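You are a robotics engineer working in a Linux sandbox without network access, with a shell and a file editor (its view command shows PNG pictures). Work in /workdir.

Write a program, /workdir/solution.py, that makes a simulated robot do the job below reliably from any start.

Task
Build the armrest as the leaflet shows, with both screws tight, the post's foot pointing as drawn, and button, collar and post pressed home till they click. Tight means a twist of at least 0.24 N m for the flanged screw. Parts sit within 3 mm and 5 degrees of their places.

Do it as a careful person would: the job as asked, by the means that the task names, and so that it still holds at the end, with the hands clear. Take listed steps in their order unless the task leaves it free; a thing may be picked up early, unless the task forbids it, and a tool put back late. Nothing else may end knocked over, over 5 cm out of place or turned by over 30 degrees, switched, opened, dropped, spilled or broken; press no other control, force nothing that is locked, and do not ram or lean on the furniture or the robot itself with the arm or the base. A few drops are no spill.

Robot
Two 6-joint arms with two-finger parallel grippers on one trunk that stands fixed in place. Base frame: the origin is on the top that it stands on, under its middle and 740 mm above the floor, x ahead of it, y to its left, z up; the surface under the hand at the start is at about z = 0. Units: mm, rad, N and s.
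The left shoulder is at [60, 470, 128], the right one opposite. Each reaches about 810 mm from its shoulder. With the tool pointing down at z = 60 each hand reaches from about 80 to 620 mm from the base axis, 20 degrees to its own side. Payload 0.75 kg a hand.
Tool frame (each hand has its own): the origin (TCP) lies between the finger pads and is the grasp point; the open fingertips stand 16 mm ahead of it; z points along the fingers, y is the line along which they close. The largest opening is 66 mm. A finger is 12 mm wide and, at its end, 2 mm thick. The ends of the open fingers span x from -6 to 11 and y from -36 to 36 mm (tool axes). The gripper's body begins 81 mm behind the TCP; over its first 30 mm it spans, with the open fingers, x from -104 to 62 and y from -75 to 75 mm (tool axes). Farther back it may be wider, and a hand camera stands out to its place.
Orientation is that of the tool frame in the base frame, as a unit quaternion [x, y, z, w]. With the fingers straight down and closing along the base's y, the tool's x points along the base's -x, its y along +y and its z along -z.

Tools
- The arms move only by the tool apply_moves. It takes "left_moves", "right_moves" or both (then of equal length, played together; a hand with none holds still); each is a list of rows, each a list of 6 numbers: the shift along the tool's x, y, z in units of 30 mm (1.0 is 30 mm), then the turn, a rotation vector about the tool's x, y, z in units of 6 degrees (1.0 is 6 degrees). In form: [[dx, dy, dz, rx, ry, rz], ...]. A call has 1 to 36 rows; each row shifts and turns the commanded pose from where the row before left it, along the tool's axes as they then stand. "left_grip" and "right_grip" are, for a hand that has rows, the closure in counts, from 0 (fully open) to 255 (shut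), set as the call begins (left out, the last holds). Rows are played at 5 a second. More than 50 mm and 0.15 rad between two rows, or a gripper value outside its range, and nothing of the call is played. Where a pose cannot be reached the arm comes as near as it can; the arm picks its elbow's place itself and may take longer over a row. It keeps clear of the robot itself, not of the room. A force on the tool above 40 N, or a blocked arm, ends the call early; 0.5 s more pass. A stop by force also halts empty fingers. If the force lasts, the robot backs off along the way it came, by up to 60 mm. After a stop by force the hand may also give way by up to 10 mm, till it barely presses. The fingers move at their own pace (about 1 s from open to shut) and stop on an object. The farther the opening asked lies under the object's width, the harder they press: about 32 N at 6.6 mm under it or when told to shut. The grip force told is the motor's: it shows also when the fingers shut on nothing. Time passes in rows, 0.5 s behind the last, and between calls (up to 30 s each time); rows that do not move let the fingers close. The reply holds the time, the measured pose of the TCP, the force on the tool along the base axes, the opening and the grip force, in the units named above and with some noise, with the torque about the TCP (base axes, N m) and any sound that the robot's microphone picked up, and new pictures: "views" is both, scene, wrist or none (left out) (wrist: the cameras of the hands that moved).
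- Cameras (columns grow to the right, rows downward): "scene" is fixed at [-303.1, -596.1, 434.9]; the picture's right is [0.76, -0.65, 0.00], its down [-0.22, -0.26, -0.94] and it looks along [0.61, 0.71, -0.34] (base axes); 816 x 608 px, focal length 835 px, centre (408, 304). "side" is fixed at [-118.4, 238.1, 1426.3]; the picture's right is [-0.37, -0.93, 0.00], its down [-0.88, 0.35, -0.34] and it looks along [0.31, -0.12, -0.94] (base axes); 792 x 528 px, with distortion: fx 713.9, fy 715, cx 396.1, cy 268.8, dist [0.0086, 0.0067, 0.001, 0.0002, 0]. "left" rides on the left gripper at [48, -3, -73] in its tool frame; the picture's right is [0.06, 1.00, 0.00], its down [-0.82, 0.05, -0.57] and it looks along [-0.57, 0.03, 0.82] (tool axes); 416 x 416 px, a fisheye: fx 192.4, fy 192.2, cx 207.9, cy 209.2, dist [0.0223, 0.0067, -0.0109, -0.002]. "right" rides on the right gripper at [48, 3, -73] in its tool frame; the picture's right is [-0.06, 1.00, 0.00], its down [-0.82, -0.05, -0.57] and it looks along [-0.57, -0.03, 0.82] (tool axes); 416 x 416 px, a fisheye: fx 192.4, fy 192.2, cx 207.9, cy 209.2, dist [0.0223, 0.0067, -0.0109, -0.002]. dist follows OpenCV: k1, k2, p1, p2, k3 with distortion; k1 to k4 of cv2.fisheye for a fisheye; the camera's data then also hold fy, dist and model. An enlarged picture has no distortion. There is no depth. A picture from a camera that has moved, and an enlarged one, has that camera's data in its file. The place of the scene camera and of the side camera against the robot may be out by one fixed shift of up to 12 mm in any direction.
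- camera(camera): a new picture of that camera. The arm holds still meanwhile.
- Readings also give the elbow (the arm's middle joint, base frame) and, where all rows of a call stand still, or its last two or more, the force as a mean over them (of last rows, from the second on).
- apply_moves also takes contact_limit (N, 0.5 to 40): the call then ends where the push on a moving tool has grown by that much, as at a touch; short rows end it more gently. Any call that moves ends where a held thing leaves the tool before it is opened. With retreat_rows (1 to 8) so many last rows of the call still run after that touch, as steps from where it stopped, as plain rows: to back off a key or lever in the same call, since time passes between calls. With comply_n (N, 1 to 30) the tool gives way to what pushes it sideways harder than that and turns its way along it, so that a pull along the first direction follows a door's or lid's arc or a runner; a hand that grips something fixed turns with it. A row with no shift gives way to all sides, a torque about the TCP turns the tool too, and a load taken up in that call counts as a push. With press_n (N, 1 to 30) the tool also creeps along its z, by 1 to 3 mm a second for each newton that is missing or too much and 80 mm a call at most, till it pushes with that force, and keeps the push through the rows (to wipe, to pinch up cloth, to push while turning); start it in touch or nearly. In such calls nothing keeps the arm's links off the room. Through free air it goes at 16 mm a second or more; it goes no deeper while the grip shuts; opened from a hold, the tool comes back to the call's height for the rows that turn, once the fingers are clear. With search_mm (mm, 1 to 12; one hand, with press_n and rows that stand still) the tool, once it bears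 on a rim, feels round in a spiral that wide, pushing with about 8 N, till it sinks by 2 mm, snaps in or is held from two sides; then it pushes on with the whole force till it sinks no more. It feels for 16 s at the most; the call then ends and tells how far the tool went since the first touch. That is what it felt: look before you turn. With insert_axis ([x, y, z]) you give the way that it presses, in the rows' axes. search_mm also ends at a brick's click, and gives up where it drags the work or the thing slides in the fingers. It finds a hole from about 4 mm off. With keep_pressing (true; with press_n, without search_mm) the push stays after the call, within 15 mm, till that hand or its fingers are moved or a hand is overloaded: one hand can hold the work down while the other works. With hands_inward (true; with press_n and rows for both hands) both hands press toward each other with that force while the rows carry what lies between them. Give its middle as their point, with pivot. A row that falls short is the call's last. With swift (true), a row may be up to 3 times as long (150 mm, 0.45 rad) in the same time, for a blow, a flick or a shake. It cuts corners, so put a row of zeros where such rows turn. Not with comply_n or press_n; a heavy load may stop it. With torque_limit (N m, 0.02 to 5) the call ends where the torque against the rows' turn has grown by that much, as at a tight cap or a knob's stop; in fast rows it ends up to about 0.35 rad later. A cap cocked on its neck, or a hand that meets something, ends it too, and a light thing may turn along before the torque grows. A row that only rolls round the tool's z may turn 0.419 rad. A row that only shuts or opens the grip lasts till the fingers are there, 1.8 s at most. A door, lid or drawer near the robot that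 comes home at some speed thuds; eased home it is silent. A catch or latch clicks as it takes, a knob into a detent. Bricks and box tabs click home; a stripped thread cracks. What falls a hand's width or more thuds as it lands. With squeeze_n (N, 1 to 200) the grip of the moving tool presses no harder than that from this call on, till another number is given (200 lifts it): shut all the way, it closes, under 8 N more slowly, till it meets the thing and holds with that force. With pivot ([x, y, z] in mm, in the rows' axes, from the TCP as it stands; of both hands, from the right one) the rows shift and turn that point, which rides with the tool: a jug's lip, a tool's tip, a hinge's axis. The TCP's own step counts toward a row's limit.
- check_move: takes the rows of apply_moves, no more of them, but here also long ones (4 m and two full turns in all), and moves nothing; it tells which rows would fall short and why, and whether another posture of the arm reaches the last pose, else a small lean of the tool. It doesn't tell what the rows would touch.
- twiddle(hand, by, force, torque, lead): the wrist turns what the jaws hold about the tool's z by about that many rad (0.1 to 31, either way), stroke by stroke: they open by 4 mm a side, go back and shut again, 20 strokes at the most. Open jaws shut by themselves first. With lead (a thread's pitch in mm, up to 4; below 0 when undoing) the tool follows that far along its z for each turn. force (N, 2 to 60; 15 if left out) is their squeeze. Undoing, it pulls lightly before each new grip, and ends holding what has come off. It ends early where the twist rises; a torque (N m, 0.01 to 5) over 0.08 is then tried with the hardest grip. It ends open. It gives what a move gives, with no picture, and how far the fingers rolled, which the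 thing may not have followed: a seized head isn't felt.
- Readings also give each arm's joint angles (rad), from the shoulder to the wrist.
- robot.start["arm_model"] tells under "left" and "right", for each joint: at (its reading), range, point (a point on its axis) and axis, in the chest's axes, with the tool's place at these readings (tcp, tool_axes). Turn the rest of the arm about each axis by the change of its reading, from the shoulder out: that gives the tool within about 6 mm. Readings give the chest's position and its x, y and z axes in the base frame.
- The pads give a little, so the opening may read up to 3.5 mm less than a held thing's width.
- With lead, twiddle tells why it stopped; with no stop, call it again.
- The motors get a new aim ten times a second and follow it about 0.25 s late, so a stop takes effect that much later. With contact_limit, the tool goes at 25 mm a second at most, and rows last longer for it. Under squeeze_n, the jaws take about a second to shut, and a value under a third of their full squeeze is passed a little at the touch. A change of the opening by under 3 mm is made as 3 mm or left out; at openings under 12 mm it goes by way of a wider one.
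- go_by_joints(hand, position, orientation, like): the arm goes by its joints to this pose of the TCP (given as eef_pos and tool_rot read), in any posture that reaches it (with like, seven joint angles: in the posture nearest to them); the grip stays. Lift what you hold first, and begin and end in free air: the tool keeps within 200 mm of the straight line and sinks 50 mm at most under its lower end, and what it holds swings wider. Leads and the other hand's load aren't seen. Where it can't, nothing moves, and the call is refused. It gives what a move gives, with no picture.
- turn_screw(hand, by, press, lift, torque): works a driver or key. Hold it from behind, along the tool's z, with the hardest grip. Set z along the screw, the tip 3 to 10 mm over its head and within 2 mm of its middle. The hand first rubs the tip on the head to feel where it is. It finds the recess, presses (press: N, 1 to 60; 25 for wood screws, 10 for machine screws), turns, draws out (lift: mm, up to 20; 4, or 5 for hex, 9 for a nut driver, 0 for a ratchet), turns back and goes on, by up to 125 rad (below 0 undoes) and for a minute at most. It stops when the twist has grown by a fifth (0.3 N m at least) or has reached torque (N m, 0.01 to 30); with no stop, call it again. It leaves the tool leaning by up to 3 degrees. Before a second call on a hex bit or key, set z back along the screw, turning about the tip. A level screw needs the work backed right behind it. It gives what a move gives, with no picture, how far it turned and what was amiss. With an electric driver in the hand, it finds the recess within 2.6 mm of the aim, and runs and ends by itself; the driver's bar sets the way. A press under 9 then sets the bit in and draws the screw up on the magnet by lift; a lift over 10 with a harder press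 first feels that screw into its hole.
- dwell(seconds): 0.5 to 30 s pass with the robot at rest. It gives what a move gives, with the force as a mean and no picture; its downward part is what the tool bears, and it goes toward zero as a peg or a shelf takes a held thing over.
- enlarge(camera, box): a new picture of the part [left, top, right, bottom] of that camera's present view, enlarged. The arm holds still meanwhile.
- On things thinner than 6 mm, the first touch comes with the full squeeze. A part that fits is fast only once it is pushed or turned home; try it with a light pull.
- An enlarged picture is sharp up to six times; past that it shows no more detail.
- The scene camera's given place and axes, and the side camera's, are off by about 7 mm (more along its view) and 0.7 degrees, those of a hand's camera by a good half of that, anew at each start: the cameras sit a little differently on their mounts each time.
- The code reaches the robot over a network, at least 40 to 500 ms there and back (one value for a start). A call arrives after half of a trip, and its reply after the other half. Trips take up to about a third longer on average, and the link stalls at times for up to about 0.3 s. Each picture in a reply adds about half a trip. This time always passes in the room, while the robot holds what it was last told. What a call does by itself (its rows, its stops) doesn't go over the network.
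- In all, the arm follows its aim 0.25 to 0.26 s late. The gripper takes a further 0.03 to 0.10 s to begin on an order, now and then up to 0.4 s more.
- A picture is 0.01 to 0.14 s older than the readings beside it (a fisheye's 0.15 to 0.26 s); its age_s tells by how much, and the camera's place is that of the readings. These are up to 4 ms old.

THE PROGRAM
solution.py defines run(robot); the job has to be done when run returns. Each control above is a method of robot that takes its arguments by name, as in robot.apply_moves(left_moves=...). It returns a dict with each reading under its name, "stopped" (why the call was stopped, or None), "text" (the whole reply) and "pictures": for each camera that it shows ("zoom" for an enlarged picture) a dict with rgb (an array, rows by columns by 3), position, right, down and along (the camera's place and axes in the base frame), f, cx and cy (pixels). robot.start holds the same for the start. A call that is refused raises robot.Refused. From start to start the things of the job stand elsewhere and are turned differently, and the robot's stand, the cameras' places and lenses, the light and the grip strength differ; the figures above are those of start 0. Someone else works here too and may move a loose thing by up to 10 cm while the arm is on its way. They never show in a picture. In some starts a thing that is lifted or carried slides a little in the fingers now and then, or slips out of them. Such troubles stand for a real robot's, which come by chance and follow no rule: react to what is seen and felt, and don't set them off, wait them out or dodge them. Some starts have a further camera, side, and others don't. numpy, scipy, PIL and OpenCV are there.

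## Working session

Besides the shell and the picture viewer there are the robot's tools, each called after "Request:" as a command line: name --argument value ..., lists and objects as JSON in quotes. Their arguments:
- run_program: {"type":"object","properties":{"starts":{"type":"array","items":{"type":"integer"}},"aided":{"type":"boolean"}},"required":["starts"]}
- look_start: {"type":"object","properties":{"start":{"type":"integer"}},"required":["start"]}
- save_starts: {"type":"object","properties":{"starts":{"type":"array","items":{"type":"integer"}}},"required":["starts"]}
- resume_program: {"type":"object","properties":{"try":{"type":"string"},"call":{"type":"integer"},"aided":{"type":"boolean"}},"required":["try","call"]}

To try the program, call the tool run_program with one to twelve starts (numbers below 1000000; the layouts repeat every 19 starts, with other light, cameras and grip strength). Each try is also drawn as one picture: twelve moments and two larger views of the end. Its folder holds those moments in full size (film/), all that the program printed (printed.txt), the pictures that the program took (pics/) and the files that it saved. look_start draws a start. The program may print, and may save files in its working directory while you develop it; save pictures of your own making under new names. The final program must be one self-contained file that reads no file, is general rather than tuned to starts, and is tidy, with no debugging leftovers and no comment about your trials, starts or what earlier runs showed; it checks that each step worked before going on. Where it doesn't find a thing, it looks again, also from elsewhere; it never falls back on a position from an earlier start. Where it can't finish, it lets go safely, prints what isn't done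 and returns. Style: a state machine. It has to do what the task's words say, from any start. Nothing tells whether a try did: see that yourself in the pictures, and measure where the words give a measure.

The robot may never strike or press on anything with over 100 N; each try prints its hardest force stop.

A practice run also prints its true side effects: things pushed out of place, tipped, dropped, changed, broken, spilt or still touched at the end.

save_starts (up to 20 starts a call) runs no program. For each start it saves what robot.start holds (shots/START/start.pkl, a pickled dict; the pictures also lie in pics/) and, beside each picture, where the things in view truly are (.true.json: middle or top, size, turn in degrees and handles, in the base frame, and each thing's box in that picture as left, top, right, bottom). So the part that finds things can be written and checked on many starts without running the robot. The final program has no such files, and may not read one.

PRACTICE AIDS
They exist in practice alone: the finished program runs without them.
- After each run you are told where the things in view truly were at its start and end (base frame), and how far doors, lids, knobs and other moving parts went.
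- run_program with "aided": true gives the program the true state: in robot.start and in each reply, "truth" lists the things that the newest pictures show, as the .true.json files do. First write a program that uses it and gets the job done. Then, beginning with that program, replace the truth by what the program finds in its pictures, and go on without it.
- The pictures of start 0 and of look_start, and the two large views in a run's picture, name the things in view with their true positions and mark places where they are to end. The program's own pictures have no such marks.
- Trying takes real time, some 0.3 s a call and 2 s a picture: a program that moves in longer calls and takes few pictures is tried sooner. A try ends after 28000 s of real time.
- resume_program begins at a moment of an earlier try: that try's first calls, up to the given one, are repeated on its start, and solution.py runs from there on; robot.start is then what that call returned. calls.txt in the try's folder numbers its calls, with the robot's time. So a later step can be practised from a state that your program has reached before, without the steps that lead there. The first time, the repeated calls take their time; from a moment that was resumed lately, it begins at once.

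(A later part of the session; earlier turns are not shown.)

```bash
cd /workdir; cat dev/m_find.py dev/m_plan.py
```

```text
from m_cell import *


# ---------------------------------------------------------------------------
# Finding things by their colours and outlines
# ---------------------------------------------------------------------------
def tints(view):
    """Per pixel, on a log scale: red against blue, green against both, and brightness."""
    red, green, blue = np.log(view.smooth + 8).transpose(2, 0, 1)
    return np.dstack([red - blue, green - (red + blue) / 2, (red + green + blue) / 3])


def level_grid(xs, ys, height):
    return np.stack(np.meshgrid(xs, ys, [height], indexing="ij"), -1)[:, :, 0].astype(float)


def find_jig(view, shape):
    """The jig as one picture shows it, found by the blue pad in its cradle."""
    grid = level_grid(np.arange(100, 600, 4), np.arange(-350, 400, 4), PAD_TOP - 3)
    pixels = view.project(grid)
    tint, shown = sample(tints(view), pixels), view.shows(pixels)
    if shown.sum() < 500:
        return Fit(np.eye(4))
    bench = np.percentile(tint[shown], 60, axis=0)
    warm, bright = tint[..., 0] - bench[0], tint[..., 2] - bench[2]
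    votes = np.float32(shown * (1.0 * (warm < -0.62) * (bright > -0.7) - 0.5 * (warm > -0.2)))
    offsets, best = level_grid(np.arange(-140, 141, 4), np.arange(-140, 141, 4), 0), (0.0, None)
    for yaw in range(-30, 31, 3):
        inside = np.all(np.abs(offsets @ about(EZ, yaw)) < (43, 118, 1), -1)
        score = cv2.filter2D(votes, -1, np.float32(inside / inside.sum()), borderType=cv2.BORDER_CONSTANT)
        if score.max() > best[0]:
            best = (score.max(), pose(grid.reshape(-1, 3)[score.argmax()] * (1, 1, 0), about(EZ, yaw)))
    if best[0] < 0.2:
        return Fit(np.eye(4))
    fits = []
    for turn in (-4, 0, 4):
        start = best[1] @ pose(R=about(EZ, turn))
        start = search_shape(view, shape, start, 20, turns=range(-4, 5, 2))[1]
        fits.append(fit_shape([view], shape, start, spread(15, 2), reach=(6, 4, 3, 2)))
    return max(fits, key=lambda fit: fit.share - 0.3 * fit.rms)


def ramp(values, low, high):
    return np.clip((values - low) / (high - low), 0, 1).astype(np.float32)


class Sight:
    """A hand's picture at half size, sorted by colour against the bench round about."""

    def __init__(self, view):
        self.view, self.eye = view, view.T[:3, 3]
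        self.rays = view.rays(np.stack(np.meshgrid(np.arange(0, view.width, 2), np.arange(0, view.height, 2)), -1))
        self.valid = view.valid[::2, ::2] > 0
        self.floor = self.eye + self.rays * (self.eye[2] / np.maximum(-self.rays[..., 2:], 1e-3))
        self.depth = np.full(self.valid.shape, np.inf)      # how far off the nearest known thing is
        self.claimed = np.zeros_like(self.valid)            # where a known part's colour is to be expected
        self.maps = {}

    def sort(self, low, high):
        """Works out the colours, given the corners of the bench."""
        self.within = np.all((self.floor[..., :2] > low) & (self.floor[..., :2] < high), -1)
        tint, bench = tints(self.view)[::2, ::2], self.valid & self.within & np.isinf(self.depth)
        bench = bench if bench.sum() > 200 else np.ones_like(bench)
        usual = np.percentile(tint[bench], 60, axis=0)
        plain = np.float32(bench & np.all(np.abs(tint - usual) < (0.17, 0.06, 0.45), -1))[..., None]
        blurred = cv2.GaussianBlur(np.dstack([tint * plain, plain]), (0, 0), 14)
        warm, green, bright = (tint - (blurred[..., :3] + 0.02 * usual) / (blurred[..., 3:] + 0.02)).transpose(2, 0, 1)
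        grey = ramp(-warm, 0.08, 0.19) * ramp(warm + 0.1 * bright, -0.72, -0.58) * ramp(-green, -0.2, -0.12)
        dark = np.maximum(ramp(-bright, 0.7, 0.95) * ramp(-warm, -0.3, -0.15), grey * ramp(-bright, 0.15, 0.4))
        self.maps = {"grey": grey, "dark": np.maximum(dark, 0.4 * grey), "black": np.maximum(dark, 0.7 * grey),
                     "pale": grey * ramp(bright, -0.65, -0.35), "white": grey * ramp(bright, 0.0, 0.2),
                     "orange": ramp(warm, 0.32, 0.48) * ramp(-green, -0.19, -0.13),
                     "yellow": ramp(warm, 0.05, 0.2) * ramp(green, 0.11, 0.19)}
        self.maps["bench"] = 1 - np.max([grey, dark, ramp(np.abs(warm), 0.35, 0.5), ramp(np.abs(green), 0.11, 0.19)], 0)

    def distances(self, shape, T, grow=0.0):
        """How far off the shape is at each pixel."""
        eye, rays = apply(inv(T), self.eye), self.rays @ T[:3, :3]
        middle, radius = shape.ball()
        near = rays @ (middle - eye) > math.sqrt(max((middle - eye) @ (middle - eye) - (radius + grow) ** 2, 0))
        near |= np.linalg.norm(middle - eye) < radius + grow
        found = np.full(near.shape, np.inf)
        found[near] = shape.entry(eye, rays[near], grow)
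        return found

    def explain(self, shape, T, claim=None):
        """Takes in a known thing; its colour counts for nothing else, or only that of `claim`."""
        self.depth = np.minimum(self.depth, self.distances(shape, T, -1.0))
        self.claimed |= np.isfinite(self.distances(claim or shape, T, 3.0))

    def patches(self):
        """The middles and areas of the patches on the bench that nothing known explains."""
        far = np.linalg.norm(self.floor - self.eye, axis=2)
        strange = (1 - self.maps["bench"]) * (self.valid & self.within & ~self.claimed & (far < 560))
        labels, count = ndimage.label(strange > 0.3, np.ones((3, 3)))
        found = []
        for k in range(1, count + 1):
            chosen = labels == k
            area = (strange[chosen] * (2 * far[chosen] / self.view.f) ** 2).sum()
            middle = np.average(self.floor[chosen], 0, strange[chosen])
            found.append((middle + (self.eye - middle) * 10 / self.eye[2], area))
        return [(middle, area) for middle, area in found if area > 30]

    def read(self, colour, points):
        """How much of a colour there is at each point, and how much that reading counts."""
        pixels = self.view.project(points)
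        col, row = np.clip(np.rint(pixels / 2), 0, len(self.valid) - 1).astype(int).T
        far = np.linalg.norm(points - self.eye, axis=1)
        weight = self.view.shows(pixels, 0) * (far < self.depth[row, col] + 6) * np.minimum(1, (350 / far) ** 2)
        return self.maps[colour][row, col], weight * np.where(self.claimed[row, col], 0.15, 1)

    def overlap(self, kind, T):
        """Pixels of the part's colour that it covers, pixels that it covers, and pixels of its colour beside it."""
        colour = np.max([self.maps[name] for name in kind.marks], 0) * (self.valid & ~self.claimed)
        distances = self.distances(kind.shape, T)
        covered = np.isfinite(distances) & (distances < self.depth + 6) & self.valid & ~self.claimed
        beside = np.isfinite(self.distances(kind.shape, T, 9)) & ~covered
        return vec(colour[covered].sum(), covered.sum(), colour[beside].sum())


def agreement(sights, kind, T):
    """How well a thing's outline and the patch of its colour agree, from 0 to 1."""
    hit, covered, beside = sum(sight.overlap(kind, T) for sight in sights)
    return hit / (covered + beside + 5)


def likeness(sights, marks, axes, origins):
    """How well a thing's marks have their colours, for one set of axes at many places."""
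    total, count = 0.0, 0
    for colour, points in marks.items():
        spots = (origins[:, None] + points @ axes.T).reshape(-1, 3)
        value, weight = np.array([sight.read(colour, spots) for sight in sights]).transpose(1, 0, 2)
        total += (((value * weight).sum(0) + 0.04) / (weight.sum(0) + 0.1)).reshape(len(origins), -1).sum(1)
        count += len(points)
    return total / count


def propose(sights, kind, rest, places, yaws):
    """The likeliest poses of a thing that rests in this way on one of these places."""
    colour, points = next(iter(kind.marks.items()))
    anchor, few = points[0], {name: marks[1::3] for name, marks in kind.marks.items()}
    places = places + apply(rest, anchor)[2] * EZ
    places = places[np.argsort(-likeness(sights, {colour: np.zeros((1, 3))}, np.eye(3), places))[:1500]]
    found = []
    for yaw in [0] if kind.round and abs(rest[2, 2]) > 0.99 else yaws:
        R = about(EZ, yaw) @ rest[:3, :3]
        origins = places - R @ anchor
        origins = origins[np.argsort(-likeness(sights, few, R, origins))[:150]]
        scores = likeness(sights, kind.marks, R, origins)
        top = origins[scores.argmax()]
        alike = (scores > scores.max() - 0.02) & (np.linalg.norm((origins - top) * (1, 1, 50), axis=1) < 0.3 * kind.radius + 3)
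        found.append((scores.max(), pose(origins[alike].mean(0), R)))
    kept = []
    for score, T in sorted(found, key=lambda option: -option[0]):
        if score > 0.35 and all(apart(T @ twin, other)[1] > 18 for other in kept for twin in kind.twins[:1 if kind.round else 4]):
            kept.append(T)
    return kept[:6]


def scored(sights, kind, fit):
    """The fit with its score, up to 2: the share of its edges that were found, and how its colour agrees."""
    fit.score = fit.share * min(1, fit.count / 40) + agreement(sights, kind, fit.T)
    return fit


def recognise(sights, kind, places, screens, yaws=range(0, 360, 10)):
    """For each way that a thing can rest, the pose that suits the pictures best, with its score."""
    views, fits = [sight.view for sight in sights], []
    prior = spread((8, 8, 2 * kind.lean - 1.5), (kind.lean, kind.lean, 10))
    for rest in kind.rests:
        options = [(agreement(sights, kind, T), T) for T in propose(sights, kind, rest, places, yaws)]
        options = [T for value, T in sorted(options, key=lambda option: -option[0])[:3] if value > 0.2]
        tried = [fit_shape(views, kind.shape, T, prior, screens, (9, 6, 4, 2.5)) for T in options]
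        fits.append(max((scored(sights, kind, fit) for fit in tried), key=lambda fit: fit.score, default=Fit(rest)))
    return fits


def footings(shape, T, middle, half, step):
    """Places round a point where a small part could rest: on the bench, or on top of a fixed shape."""
    span = np.arange(-half, half + 1, step)
    grid = level_grid(middle[0] + span, middle[1] + span, 0)
    eye = middle + 1e5 * EZ
    rays = (grid.reshape(-1, 3) - eye) @ T[:3, :3]
    tops = np.maximum(eye[2] * (1 - shape.entry(apply(inv(T), eye), rays, 0)), 0).round().reshape(grid.shape[:2])
    size = int(20 / step) | 1
    return np.concatenate([grid[ndimage.maximum_filter(tops == top, size)] + top * EZ for top in np.unique(tops)])
from m_hand import *
from m_parts import *


# ---------------------------------------------------------------------------
# Planning: clearance, routes, and stances for taking and leaving parts
# ---------------------------------------------------------------------------
class Room:
    """The solids that one arm has to keep clear of."""

    def __init__(self, placed, balls=()):
        solids = []
        for shape, T in placed:
            solids += [(apply(T, middle), T[:3, :3], half, False) for middle, half in shape.boxes]
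            solids += [(apply(T, (x, y, (z0 + z1) / 2)), T[:3, :3], vec(r, r, (z1 - z0) / 2), True) for x, y, r, z0, z1 in shape.drums]
        solids += [(ball[:3], np.eye(3), np.full(3, ball[3]), True) for ball in balls]
        self.middles, self.axes, self.halves, self.drums = (np.array(column) for column in zip(*solids))

    def distances(self, points, chosen):
        local = np.abs((points[None] - self.middles[chosen, None]) @ self.axes[chosen])
        drums = self.drums[chosen]
        local[drums, :, 0] = np.hypot(local[drums, :, 0], local[drums, :, 1])
        local[drums, :, 1] = 0
        out = local - self.halves[chosen, None]
        return np.linalg.norm(np.maximum(out, 0), axis=2) + np.minimum(out.max(2), 0)

    def clearance(self, balls, far=60.0):
        """The least distance of any of the balls from any solid, up to `far`."""
        middle = balls[:, :3].mean(0)
        extent = (np.linalg.norm(balls[:, :3] - middle, axis=1) + balls[:, 3]).max()
        near = np.flatnonzero(self.distances(middle[None], slice(None))[:, 0] < extent + far)
        return min(far, (self.distances(balls[:, :3], near) - balls[:, 3]).min()) if len(near) else far


def placed_balls(T, balls):
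    return np.c_[apply(T, balls[:, :3]), balls[:, 3]]


def arm_balls(hand, q):
    """Balls along the upper arm and the forearm."""
    q = q + hand.calibration.bend(q)
    elbow, wrist = hand.chain.links(q)[:2]
    shoulder = hand.chain.shoulder
    corner = shoulder + 300 * (rot_z(q[0]) @ rot_y(q[1]))[:, 2]
    centres = np.r_[np.linspace(shoulder, corner, 6), np.linspace(elbow, wrist, 7)]
    return np.c_[centres + hand.calibration.x[9:12], np.full(len(centres), 28.0)]


class Stance:
    """One hand at one grasp of a part in one place: joints there, backed off, and lifted."""
    BACK = 42.0

    def __init__(self, hand, grasp, place, joints, opening, cost):
        self.hand, self.grasp, self.place, self.opening, self.cost = hand, grasp, place, opening, cost
        self.q, self.backed, self.lifted = joints
        self.T = place @ grasp.tool


class Planner:
    POSTURE = vec(0, 0.3, 1.3, 0, 1.5, 0)

    def __init__(self, cell, hand, thing=None):
        """Plans for this hand, with the thing it is about to move left out of the room."""
        self.cell, self.hand, self.thing = cell, hand, thing
        placed = [(t.kind.shape, t.T) for t in cell.things if t.T is not None and t is not thing and t is not hand.held]
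        self.solids = placed + [(cell.jig_shape, cell.jig), (cell.wall_shape, cell.jig)]
        self.room = Room(self.solids)

    def joints(self, T, near=None):
        """Joint angles for a pose in the usual posture, well off the arm's limits."""
        hand = self.hand
        reach = T[:3, 3] - hand.chain.hand * T[:3, 2] - hand.chain.shoulder
        if np.linalg.norm(reach) > 640 or math.hypot(*reach[:2]) < 120 or math.hypot(*(T[:3, 3] - hand.chain.shoulder)[:2]) < 170:
            return None
        q = hand.joints_for(T, self.POSTURE if near is None else near, 0.12)
        if q is None or q[4] < 0.3 or abs(q[3]) > 2.3 or self.stretch(q) > 599:
            return None
        return q

    def stretch(self, q):
        return np.linalg.norm(self.hand.chain.links(q + self.hand.calibration.bend(q))[1] - self.hand.chain.shoulder)

    def stance(self, grasp, place, lift=30.0, plays=(7, 5, 3.5)):
        """The stance for this grasp and place if the hand has room for it, else None."""
        T = place @ grasp.tool
        if T[2, 2] > (0.1 if T[2, 3] > 50 else -0.5) or abs(T[2, 1]) > 0.52:
            return None
        joints = []
        for goal in (T, T @ pose(-Stance.BACK * EZ), shifted(T, lift * EZ)):
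            joints.append(self.joints(goal, joints[0] if joints else None))
            if joints[-1] is None or np.abs(joints[-1] - joints[0]).max() > 1.0:
                return None
        if self.room.clearance(arm_balls(self.hand, joints[0])) < 5:
            return None
        own = Room([(self.thing.kind.shape, place)])
        for play in plays[-1:] if grasp.ledge else plays:
            opening = min(Hand.OPEN, round(grasp.width + 2 * play))
            balls = hand_balls(opening)
            margins = np.interp(balls[:, 2], (-80, -20, 16), (7, 3, 1))
            low = (apply(T, balls[:, :3])[:, 2] - balls[:, 3] - 2 * (margins - 1)).min()
            if low < 0:
                continue
            balls = np.c_[balls[:, :3], balls[:, 3] + margins]
            swept = np.vstack([placed_balls(T @ pose(-back * EZ), balls) for back in (0, 12, 28)])
            room = self.room.clearance(swept, 10)
            if room > 0 and own.clearance(swept, 10) > 0:
                stretch = max(self.stretch(q) for q in joints)
                cost = (grasp.least_cost(place) + (max(0, stretch - 560) / 25) ** 2 + (plays[0] - play) / 2
                        + 1.5 * max(0, 1 - room / 8) + 2 * max(0, 1.5 - low) + max(0, abs(joints[0][5]) - 2.2)
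                        + 2 * max(0, 0.7 - joints[0][4]))
                return Stance(self.hand, grasp, place, joints, opening, cost)
        return None

    def cheapest(self, offers, places, **options):
        """The best stance at any of the places, or None. `offers` tells what each grasp costs elsewhere."""
        pairs = [(extra + grasp.least_cost(place), grasp, place) for grasp, extra in offers.items() for place in places]
        best = None
        for least, grasp, place in sorted(pairs, key=lambda pair: pair[0]):
            if best and least > best.cost - 0.05:
                break
            stance = self.stance(grasp, place, **options)
            if stance:
                stance.cost += offers[grasp]
                best = stance if not best or stance.cost < best.cost else best
        return best

    def stances(self, places, **options):
        """The cheapest stance for each grasp that has one."""
        found = {grasp: self.cheapest({grasp: 0}, places, **options) for grasp in self.thing.kind.grasps}
        return {grasp: stance for grasp, stance in found.items() if stance}

    def vantage(self, point, far, turn, slant=14):
        """Joint angles from which the camera sees a point `slant` off the tool's axis, the hand turned by about `turn`."""
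        hand = self.hand
        outward = about(EZ, heading(point - hand.chain.shoulder))
        for lean, swing in sorted(((a, b) for a in (0, 15, 30, 45, -15) for b in (0, 30, -30, 70, -70)), key=lambda o: math.hypot(2 * o[0], o[1])):
            R = outward @ about(EY, -lean) @ about(EZ, turn + swing) @ DOWN
            T = pose(point - R @ (hand.mount[:3, 3] + far * about(EY, -slant) @ EZ), R)
            q = self.joints(T)
            if q is not None and self.margin(q, hand.balls(Hand.OPEN), self.room) > 18:
                return q
        return None

    # -- routes ------------------------------------------------------------
    def margin(self, q, balls, room):
        """Clearance of the hand, its load and the arm; the bench counts half."""
        moved = placed_balls(self.hand.calibration.forward(q), balls)
        return min(room.clearance(moved, 35), room.clearance(arm_balls(self.hand, q), 35) + 10, (moved[:, 2] - moved[:, 3]).min() / 2)

    def raised(self, q, height):
        """The same pose higher up, drawn in toward the shoulder where the reach asks for it."""
        T = self.hand.calibration.forward(q)
        inward = unit((self.hand.chain.shoulder - T[:3, 3]) * (1, 1, 0))
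        for pull in (0, 0.25, 0.5, 0.8):
            found = self.joints(shifted(T, height * (EZ + pull * inward)), q)
            if found is not None and np.abs(found - q).max() < 1.2:
                return found
        return None

    def route(self, goal, opening):
        """Joint angles along a roomy way to the goal, or None."""
        hand, start = self.hand, self.hand.q
        balls = hand.balls(opening)
        other = self.cell.other(hand)
        room = Room(self.solids, np.r_[arm_balls(other, other.q), placed_balls(other.T, hand_balls(66)[-21:])] + (0, 0, 0, 15))
        least = min(8, self.margin(start, balls, room) - 1.5, self.margin(goal, balls, room) - 1.5)
        legs = {}

        def leg(a, b):
            key = a.tobytes() + b.tobytes()
            if key not in legs:
                length = max(apart(hand.chain.forward(a), hand.chain.forward(b))[0], 200 * np.abs(b - a).max())
                path = np.linspace(a, b, int(length / 14) + 2)[1:]
                cost = length
                for q in path:
                    margin = self.margin(q, balls, room)
                    cost += length / len(path) * 12 * max(0, 1 - margin / 32) ** 2 if margin > least else math.inf
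                    if cost == math.inf:
                        break
                legs[key] = (cost, list(path))
            return legs[key]

        def ends(q):
            return [[]] + [[up] for up in (self.raised(q, height) for height in (45, 100, 170)) if up is not None]

        firsts, lasts, best = ends(start), ends(goal), (math.inf, None)
        detours = [[]] + [[self.POSTURE * (0, 1, 1, 1, 1, 0) + (start + goal) / 2 * (1, 0, 0, 0, 0, 1) - (0, back, 0, 0, -back, 0)]
                          for back in (0.1, 0.35, 0.6)]
        for detour in detours:
            for first in firsts:
                for last in lasts:
                    points = [start] + first + detour + last + [goal]
                    cost, path = 25.0 * len(points), []
                        if cost < best[0]:
                            cost, path = cost + leg(a, b)[0], path + leg(a, b)[1]
                    best = min(best, (cost, path), key=lambda option: option[0])
            if best[1] is not None:
                break
        return best[1]
```

```bash
cd /workdir; cat dev/m_hand.py
```

```text
from m_kin import *
from m_shapes import *


# ---------------------------------------------------------------------------
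# One arm: where its tool truly is, and moving it there against the joints' friction
# ---------------------------------------------------------------------------
class Trouble(Exception):
    """A step did not work."""


class Stopped(Trouble):
    """The robot ended a move early."""


class Calibration:
    """Maps joint readings to the tool's true pose, learnt from sightings of the jig.

    Unknowns: joint offsets, sag of three joints, shift and turn of the base, twist of the tool."""
    PRIOR = np.r_[np.radians([1, 1.5, 1.5, 3, 3, 4]), np.radians([0.4, 0.4, 0.8]), 15, 15, 3, math.radians(1),
                  1.5, 1, 1, np.radians([0.5, 0.5, 1])]
    UNEXPLAINED = np.diag(np.r_[0.5, 0.5, 0.5, np.radians([0.15, 0.15, 0.15])] ** 2)

    def __init__(self, chain):
        self.chain = chain
        self.x = np.zeros(len(self.PRIOR))
        self.cov = np.diag(self.PRIOR ** 2)
        self.sightings = []
        self.rest = (np.zeros(6), np.zeros(6))      # joints and unexplained twist of the last sighting

    def loads(self, q):
        """Rough weight moments on shoulder, elbow and wrist pitch, each up to about 1."""
        fore = math.sin(q[1] + q[2])
        hand = math.cos(q[1] + q[2]) * math.cos(q[3]) * math.sin(q[4]) + fore * math.cos(q[4])
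        pitch = math.cos(q[1] + q[2]) * math.sin(q[4]) + fore * math.cos(q[3]) * math.cos(q[4])
        loads = np.zeros((6, 3))
        loads[1, 0] = 0.55 * math.sin(q[1] + self.chain.crank) + 0.35 * fore + 0.1 * hand
        loads[2, 1] = 0.8 * fore + 0.2 * hand
        loads[4, 2] = pitch
        return loads

    def bend(self, q):
        return self.x[:6] + self.loads(q) @ self.x[6:9]

    def ends(self):
        return pose(self.x[9:12], rot_z(self.x[12])), pose(self.x[13:16], rot(self.x[16:19]))

    def modelled(self, q):
        base, tool = self.ends()
        return base @ self.chain.forward(q + self.bend(q)) @ tool

    def leftover(self, q):
        return self.rest[1] * math.exp(-np.linalg.norm(q - self.rest[0]) / 0.6)

    def forward(self, q):
        return nudged(self.modelled(q), self.leftover(q))

    def inverse(self, T, near, margin=0.02):
        base, tool = self.ends()
        q = near
        for _ in range(3):
            bent = self.chain.inverse(inv(base) @ nudged(T, -self.leftover(q)) @ inv(tool), near + self.bend(near), -0.12)
            if bent is None:
                return None
            q = bent - self.bend(q)
        return q if self.chain.allows(q, margin) else None

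    def slopes(self, q):
        T, J = self.modelled(q), self.chain.jacobian(q + self.bend(q))
        tool = np.kron(np.eye(2), T[:3, :3])
        return np.c_[J, J @ self.loads(q), np.eye(6)[:, :3], np.r_[cross(EZ, T[:3, 3]), EZ], tool]

    def doubt(self, q):
        """Covariance of the tool's pose."""
        A = self.slopes(q)
        return A @ self.cov @ A.T + 2 * self.UNEXPLAINED

    def learn(self, q, T, cov):
        """Takes in that the tool was seen at T with these readings."""
        self.sightings = [s for s in self.sightings if np.abs(s[0] - q).max() > 0.04][-50:] + [(q.copy(), T, cov)]
        for _ in range(3):
            H = np.diag(self.PRIOR ** -2.0)
            g = -H @ self.x
            for joints, seen, noise in self.sightings:
                A, r = self.slopes(joints), gap(seen, self.modelled(joints))
                W = np.linalg.inv(noise + self.UNEXPLAINED)
                W = W / max(1, math.sqrt(r @ W @ r) / 4) if len(self.sightings) > 3 else W
                H, g = H + A.T @ W @ A, g + A.T @ W @ r
            self.x = self.x + np.linalg.solve(H, g)
        self.cov = np.linalg.inv(H)
        self.rest = (q.copy(), self.UNEXPLAINED @ np.linalg.solve(self.UNEXPLAINED + cov, gap(T, self.modelled(q))))


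class Hand:
    FRICTION = vec(1.5, 2, 2, 3, 5, 3.5) * 1e-3       # how far an aim leads a sliding joint
    DRAG = vec(0, 26, 5, 0, 0, 0) * 1e-3              # how much farther under its full weight
    SAG = vec(0, 34, 4, 0, 0, 0) * 1e-3               # how far that weight pulls it off its aim
    JERK = vec(1.3, 2.5, 3, 3.5, 3.5, 3) * 1e-3       # how unevenly a joint breaks loose
    STIFFNESS = vec(100, 340, 380, 65, 90, 15) * 1e3  # N mm per rad
    OPEN = 66.0

    def __init__(self, cell, side):
        self.cell, self.side = cell, side
        start = cell.robot.start
        self.chain = Chain(start["arm_model"][side], vec(*start["chest position"]).round())
        self.calibration = Calibration(self.chain)
        self.read(start)
        self.aim = self.q.copy()            # the commanded joint angles
        self.adrift = True                  # whether the robot's own aim may differ from them
        self.bias = np.zeros(6)             # what has been learnt beyond SAG
        self.roughness = np.ones(6)         # and as a factor on the friction
        self.mount = inv(self.chain.forward(self.q)) @ View(start["pictures"][side]).told
        self.told_mount = self.mount.copy()
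        self.views = []                     # pictures taken since the last move
        self.held = None                    # the thing in the fingers
        self.hold = None                    # its pose in the tool's frame
        self.felt = False                   # whether a touch has told its height in the fingers
        self.source = None                  # the stance in which it was taken

    # -- readings ----------------------------------------------------------
    def read(self, reply):
        self.readings = list(reply[self.side + "_joint angles"])
        q = np.array(self.readings)[Chain.JOINTS] * self.chain.signs
        told = pose(reply[self.side + "_eef_pos"], Rotation.from_quat(reply[self.side + "_tool_rot"]).as_matrix())
        J, weights = self.chain.jacobian(q), vec(0.15, 0.15, 0.15, 1e-3, 1e-3, 1e-3) ** -2
        H = (J.T * weights) @ J + np.eye(6) / 6e-4 ** 2
        self.q = q + np.linalg.solve(H, (J.T * weights) @ gap(told, self.chain.forward(q)))
        self.opening = reply[self.side + "_gripper_width"]
        self.squeeze = reply[self.side + "_gripper_force"]
        self.force = vec(*reply.get(self.side + "_mean force", reply[self.side + "_force"]))
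        self.torque = vec(*reply[self.side + "_wrist_torque"])

    @property
    def T(self):
        return self.calibration.forward(self.q)

    @property
    def touching(self):
        return self.force[2] > 7

    def joints_for(self, T, near=None, margin=0.02):
        return self.calibration.inverse(T, self.q if near is None else near, margin)

    def balls(self, opening):
        """Balls that fill the gripper and its load, in the tool's frame."""
        balls = hand_balls(int(round(opening)))
        if self.held:
            points = apply(self.hold, self.held.kind.points)
            balls = np.r_[balls, np.c_[points, np.ones(len(points))]]
        return balls

    # -- moving ------------------------------------------------------------
    def closure(self, opening):
        return int(np.clip(round(255 * (1 - opening / self.OPEN)), 0, 255))

    def band(self, q):
        """Middle and half width of the range of aims, less the readings, in which the joints stay put."""
        weight = self.calibration.loads(q).sum(1)
        return self.bias - self.SAG * weight, self.roughness * (self.FRICTION + self.DRAG * np.abs(weight))

    def aim_for(self, q, way):
        """The aim that brings the joints to rest at q, coming from below (way 1) or from above (way -1)."""
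        lead, friction = self.band(q)
        return q + lead + way * friction

    def way(self):
        """Where in their bands the joints stand: -1 and 1 are the edges."""
        lead, friction = self.band(self.q)
        return (self.aim - self.q - lead) / friction

    def send(self, aims, opening=None, free=True, **options):
        """Commands these joint angles, a row each. `free` says that the tool touches nothing."""
        if opening is not None:
            options[self.side + "_grip"] = self.closure(opening)
        before, aims = self.q, self.bridged(aims)
        self.views = []
        for first in range(0, len(aims), 36):
            poses = [self.chain.forward(aim) for aim in [self.aim] + aims[first:first + 36]]
            steps = [inv(a) @ b for a, b in zip(poses, poses[1:])]
            rows = [np.r_[step[:3, 3] / 30, np.degrees(rotvec(step[:3, :3])) / 6].round(7).tolist() for step in steps]
            reply = self.cell.call("apply_moves", **{self.side + "_moves": rows}, **options)
            self.aim = aims[first + len(rows) - 1].copy()
            short = any("out of reach" in key for key in reply)
            if reply["stopped"] or short:
                self.aim, self.adrift = self.q.copy(), True
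                if short:
                    self.take_aim()
                raise Stopped(f"the {self.side} hand was stopped: {reply['stopped'] or 'out of reach'}")
        if free and not self.touching:
            last = aims[-1] - aims[-4] if len(aims) > 3 else self.q - before
            sliding = (np.abs(self.q - before) > 3e-3) & (np.abs(last) > 1e-3)
            way = self.way()
            expected = np.where(sliding, np.sign(last), np.clip(way, -1, 1))
            self.bias += (0.65 if len(aims) > 5 else 0.45) * (way - expected) * self.band(self.q)[1]
            self.roughness = np.clip(self.roughness + 0.1 * np.clip((way - expected) * expected, -1, 1), 0.6, 1.7)

    def take_aim(self):
        """Rows are relative, so after a stop the robot is told once where to stand."""
        if self.adrift:
            aim, T = self.q.copy(), self.chain.forward(self.q)
            self.cell.call("go_by_joints", hand=self.side, position=T[:3, 3].tolist(), like=self.readings,
                           orientation=Rotation.from_matrix(T[:3, :3]).as_quat().tolist())
            self.aim, self.adrift, self.views = aim, False, []

    def glide(self, path, pace=40.0, **options):
        """Runs through joint angles at `pace` mm a row at the most, easing in and out."""
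        points = [self.q] + list(path)
        steps = [np.zeros(6)] + [b - a for a, b in zip(points, points[1:])]
        poses = [self.chain.forward(q) for q in points]
        lengths = [0.0]
        for a, b, step in zip(poses, poses[1:], steps[1:]):
            far, turn = apart(a, b)
            lengths.append(lengths[-1] + max(far / pace, turn / min(7.5, 0.4 * pace), np.abs(step).max() / 0.2, 1e-6))
        count = max(1, math.ceil(lengths[-1] + min(2.0, lengths[-1])))
        speeds = np.minimum(1, 0.36 * np.minimum(np.arange(count) + 1.5, count - np.arange(count)))
        marks = np.cumsum(speeds) / speeds.sum() * lengths[-1]
        aims, way, last = [], np.clip(self.way(), -1, 1), self.q
        for q in np.array([np.interp(marks, lengths, column) for column in np.array(points).T]).T:
            way = np.clip(way + 5 * (q - last) / self.band(q)[1], -1, 1)
            aims.append(self.aim_for(q, way))
            last = q
        self.send(aims, **options)

    def bridged(self, aims):
        """The aims with rows put in where a step would be too long, or would cut a corner at the straight wrist."""
        out, last = [], self.aim
        for aim in aims:
            step = aim - last
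            far, turn = apart(self.chain.forward(last), self.chain.forward(aim))
            count = max(far / 47, turn / (8.2 if np.abs(step[:5]).max() > 1e-9 else 23.6), 1e-6)
            if last[4] * aim[4] < 0.02:
                count = max(count, math.sqrt(abs(step[4]) * np.abs(step[:4]).max() / 0.003))
            out += list(np.linspace(last, aim, math.ceil(count) + 1)[1:])
            last = aim
        return out

    def line(self, T, start=None):
        """Joint angles along the straight way to a pose, or None."""
        q = self.q if start is None else start
        origin = self.calibration.forward(q)
        d = gap(T, origin)
        count = math.ceil(max(np.linalg.norm(d[:3]) / 15, np.linalg.norm(d[3:]) / 0.1, 1e-6))
        path = []
        for k in range(count):
            following = self.joints_for(nudged(origin, d * (k + 1) / count), q)
            if following is None or np.abs(following - q).max() > 0.6:
                return None
            q = following
            path.append(q)
        return path

    def move(self, T, pace=12.0, **options):
        path = self.line(T)
        if path is None:
            raise Trouble(f"the {self.side} hand cannot move there in a line")
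        self.glide(path, pace, **options)

    def back_off(self, distance):
        """Draws the tool back along its fingers, or lifts it where the arm cannot do that."""
        paths = (self.line(self.T @ pose(-share * distance * EZ)) for share in (1, 0.6))
        self.glide(next((path for path in paths if path), [self.sunk(-distance, TIP)]), 10)

    def pause(self, rows=1, **options):
        self.send([self.aim] * rows, free=False, **options)

    def step_joints(self, change, rows=1, **options):
        """A small change of some joints, with their friction taken up first."""
        goal = self.aim_for(self.q + change, np.sign(change))
        goal = np.where(change > 0, np.maximum(goal, self.aim + change / 2), np.minimum(goal, self.aim + change / 2))
        goal = np.where(change == 0, self.aim, goal)
        self.send([goal - change * k / rows for k in reversed(range(rows))], **options)

    def sunk(self, depth, point, q=None):
        """The joints after the shoulder alone has lowered a point of the tool by this much."""
        q = (self.q if q is None else q).copy()
        height = apply(self.calibration.forward(q), point)[2] - depth
        for _ in range(2):
            where = apply(self.calibration.forward(q), point)
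            q[1] += (where[2] - height) / ((where - self.chain.shoulder) @ rot_z(q[0])[:, 0])
        return q

    def over(self, T, point, height):
        """The pose from which the shoulder alone lowers the tool onto T."""
        q = self.joints_for(T)
        if q is None:
            raise Trouble(f"the {self.side} hand cannot reach that far")
        return self.calibration.forward(self.sunk(-height, point, q))

    def settle(self, T, point, across, degrees, height=0.0, within=1.5, tries=8):
        """Edges about till a point of the tool, `height` over its goal, would sink onto the goal."""
        allowed = np.r_[across, across, within, np.radians(np.ones(3) * degrees)]
        for attempt in range(tries + 1):
            above = apply(self.T, point)[2] - apply(T, point)[2]
            landing = self.calibration.forward(self.sunk(above, point))
            error = gap(T @ pose(point), landing @ pose(point))
            error[2] = max(height - above, 2.5) if self.touching else height - above
            error /= allowed
            worst = max(math.hypot(*error[:2]), *np.abs(error[2:]))
            if worst < 1 or attempt == tries:
                return worst
            J = self.slopes(self.q, point)
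            J[[0, 1, 3, 4, 5]] -= np.outer(J[[0, 1, 3, 4, 5], 1], J[2] / J[2, 1])
            J /= allowed[:, None]
            best = (np.inf, None)
            for chosen in (np.flatnonzero([n >> j & 1 for j in range(6)]) for n in range(1, 64)):
                A = J[:, chosen]
                change = np.linalg.solve(A.T @ A + np.eye(len(chosen)) * 100, A.T @ error)
                cost = ((error - A @ change) ** 2).sum() + 0.35 * ((A * self.JERK[chosen]) ** 2).sum()
                if cost < best[0]:
                    best = (cost, chosen, change)
            change = np.zeros(6)
            change[best[1]] = best[2]
            self.step_joints(change, rows=2 if np.abs(change).max() > 0.012 else 1)

    def lower(self, height, point, force=6.0, tries=6):
        """Sinks a point of the tool to a height, or till the push is `force`; tells how much is left."""
        for _ in range(tries):
            left = apply(self.T, point)[2] - height
            if left < 0.5 or self.force[2] > force:
                break
            change = self.sunk(max(left, 1.5), point) - self.q
            self.step_joints(change, rows=math.ceil(left / 4), free=False)
        return apply(self.T, point)[2] - height

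    def rise(self, height, point):
        """Lifts a point of the tool at least to a height."""
        for _ in range(4):
            left = height - apply(self.T, point)[2]
            if left > 0:
                self.step_joints(self.sunk(-left - 2, point) - self.q, rows=math.ceil(left / 8), free=False)

    def slopes(self, q, point):
        """The Jacobian of a point of the tool."""
        J = self.chain.jacobian(q + self.calibration.bend(q))
        J[:3] += cross(J[3:].T, self.calibration.forward(q)[:3, :3] @ point).T
        return J

    def bearing(self, q, way, point, force):
        """The aim for a point of the tool to push down with this force at these joint angles."""
        way = np.where(np.arange(6) == 1, 1, way)
        return self.aim_for(q, way) - force * self.slopes(q, point)[2] / self.STIFFNESS

    def push(self, point, force):
        """One step toward the reading of a point of the tool that pushes straight down with this force."""
        felt = self.slopes(self.q, np.zeros(3)).T @ np.r_[self.force, 1e3 * self.torque]
        goal = self.aim + 0.55 * (felt - force * self.slopes(self.q, point)[2]) / self.STIFFNESS
        self.send([goal], free=False)

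    def rub(self, point, radius):
        """Circles a point of the tool that bears on something, so that it can slip into a mouth."""
        used = vec(1, 0, 0.6, 1, 1, 0)
        inverse = used[:, None] * np.linalg.pinv(self.slopes(self.q, point)[:3] * used, rcond=0.05)
        changes = [inverse @ (radius * math.cos(a), radius * math.sin(a), 0) for a in np.arange(10) * math.pi / 4]
        friction = self.band(self.q)[1]
        aims = [self.aim + change + np.clip(3 * change, -friction, friction) for change in changes]
        self.send(aims + [self.aim], free=False)

    def relax(self):
        self.send([self.aim_for(self.q, 0)], free=False)

    # -- seeing ------------------------------------------------------------
    def picture(self, point=None, radius=None):
        """A picture of the hand's camera: all that it sees, or a ball round a point."""
        if point is None:
            view = View(self.cell.call("camera", camera=self.side)["pictures"][self.side])
        else:
            wide = self.cell.lens[self.side]
            wide.T = self.T @ self.mount
            far = np.linalg.norm(point - wide.T[:3, 3])
            half = np.clip(wide.f * math.atan2(radius, far), wide.width / 12, wide.width / 3.4)
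            middle = np.clip(wide.project(point) + 0.5, half, wide.width - half)
            box = np.r_[middle - half, middle + half].tolist()
            view = View(self.cell.call("enlarge", camera=self.side, box=box)["pictures"]["zoom"])
        self.mask_fingers(view)
        self.views.append(view)
        self.refresh()
        return view

    def refresh(self):
        for view in self.views:
            view.T = self.T @ self.mount

    def mask_fingers(self, view, grow=0.8):
        view.T = self.mount.copy()
        view.unmasked = view.valid.copy()
        mask = np.zeros_like(view.valid)
        corners = np.r_[FINGER_OUTLINE, FINGER_OUTLINE[:1]]
        outline = np.concatenate([np.linspace(a, b, 8) for a, b in zip(corners, corners[1:])])
        for s in (1, -1):
            pixels = view.project(TIP + (outline + (0, self.opening / 2, 0)) * (1, s, 1))
            cv2.fillPoly(mask, [np.clip(pixels, -2e4, 2e4).round().astype(np.int32)], 1)
        size = 2 * math.ceil(grow * view.f / 90) + 3
        rays = view.rays(np.stack(np.meshgrid(np.arange(view.width), np.arange(view.height)), -1))
        view.valid[(cv2.dilate(mask, np.ones((size, size), np.uint8)) > 0) | (rays[..., 2] < -0.15 * rays[..., 0])] = 0

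    def calibrate_mount(self):
        """Finds where the camera sits from how it sees the open fingertips."""
        view = self.picture(apply(self.T, (3, 0, 10)), 52)
        masked, view.valid, view.T = view.valid, view.unmasked, self.told_mount
        fingers, best = finger_shape(self.opening), Fit(np.eye(4))
        for depth in np.arange(-15, 16, 2.5):
            start = search_shape(view, fingers, pose(depth * self.told_mount[:3, 2]), 45, blur=2.5)[1]
            fit = fit_shape([view], fingers, pose(start[:3, 3]), spread(6, 0.3), reach=(10, 6, 3, 2), centre=np.eye(4))
            best = max(best, fit, key=lambda f: f.share - 0.2 * f.rms)
        view.valid, view._edge_maps = masked, {}
        if best.share > 0.92:
            self.mount = inv(best.T) @ self.told_mount
        self.views.remove(view)
        return best
```

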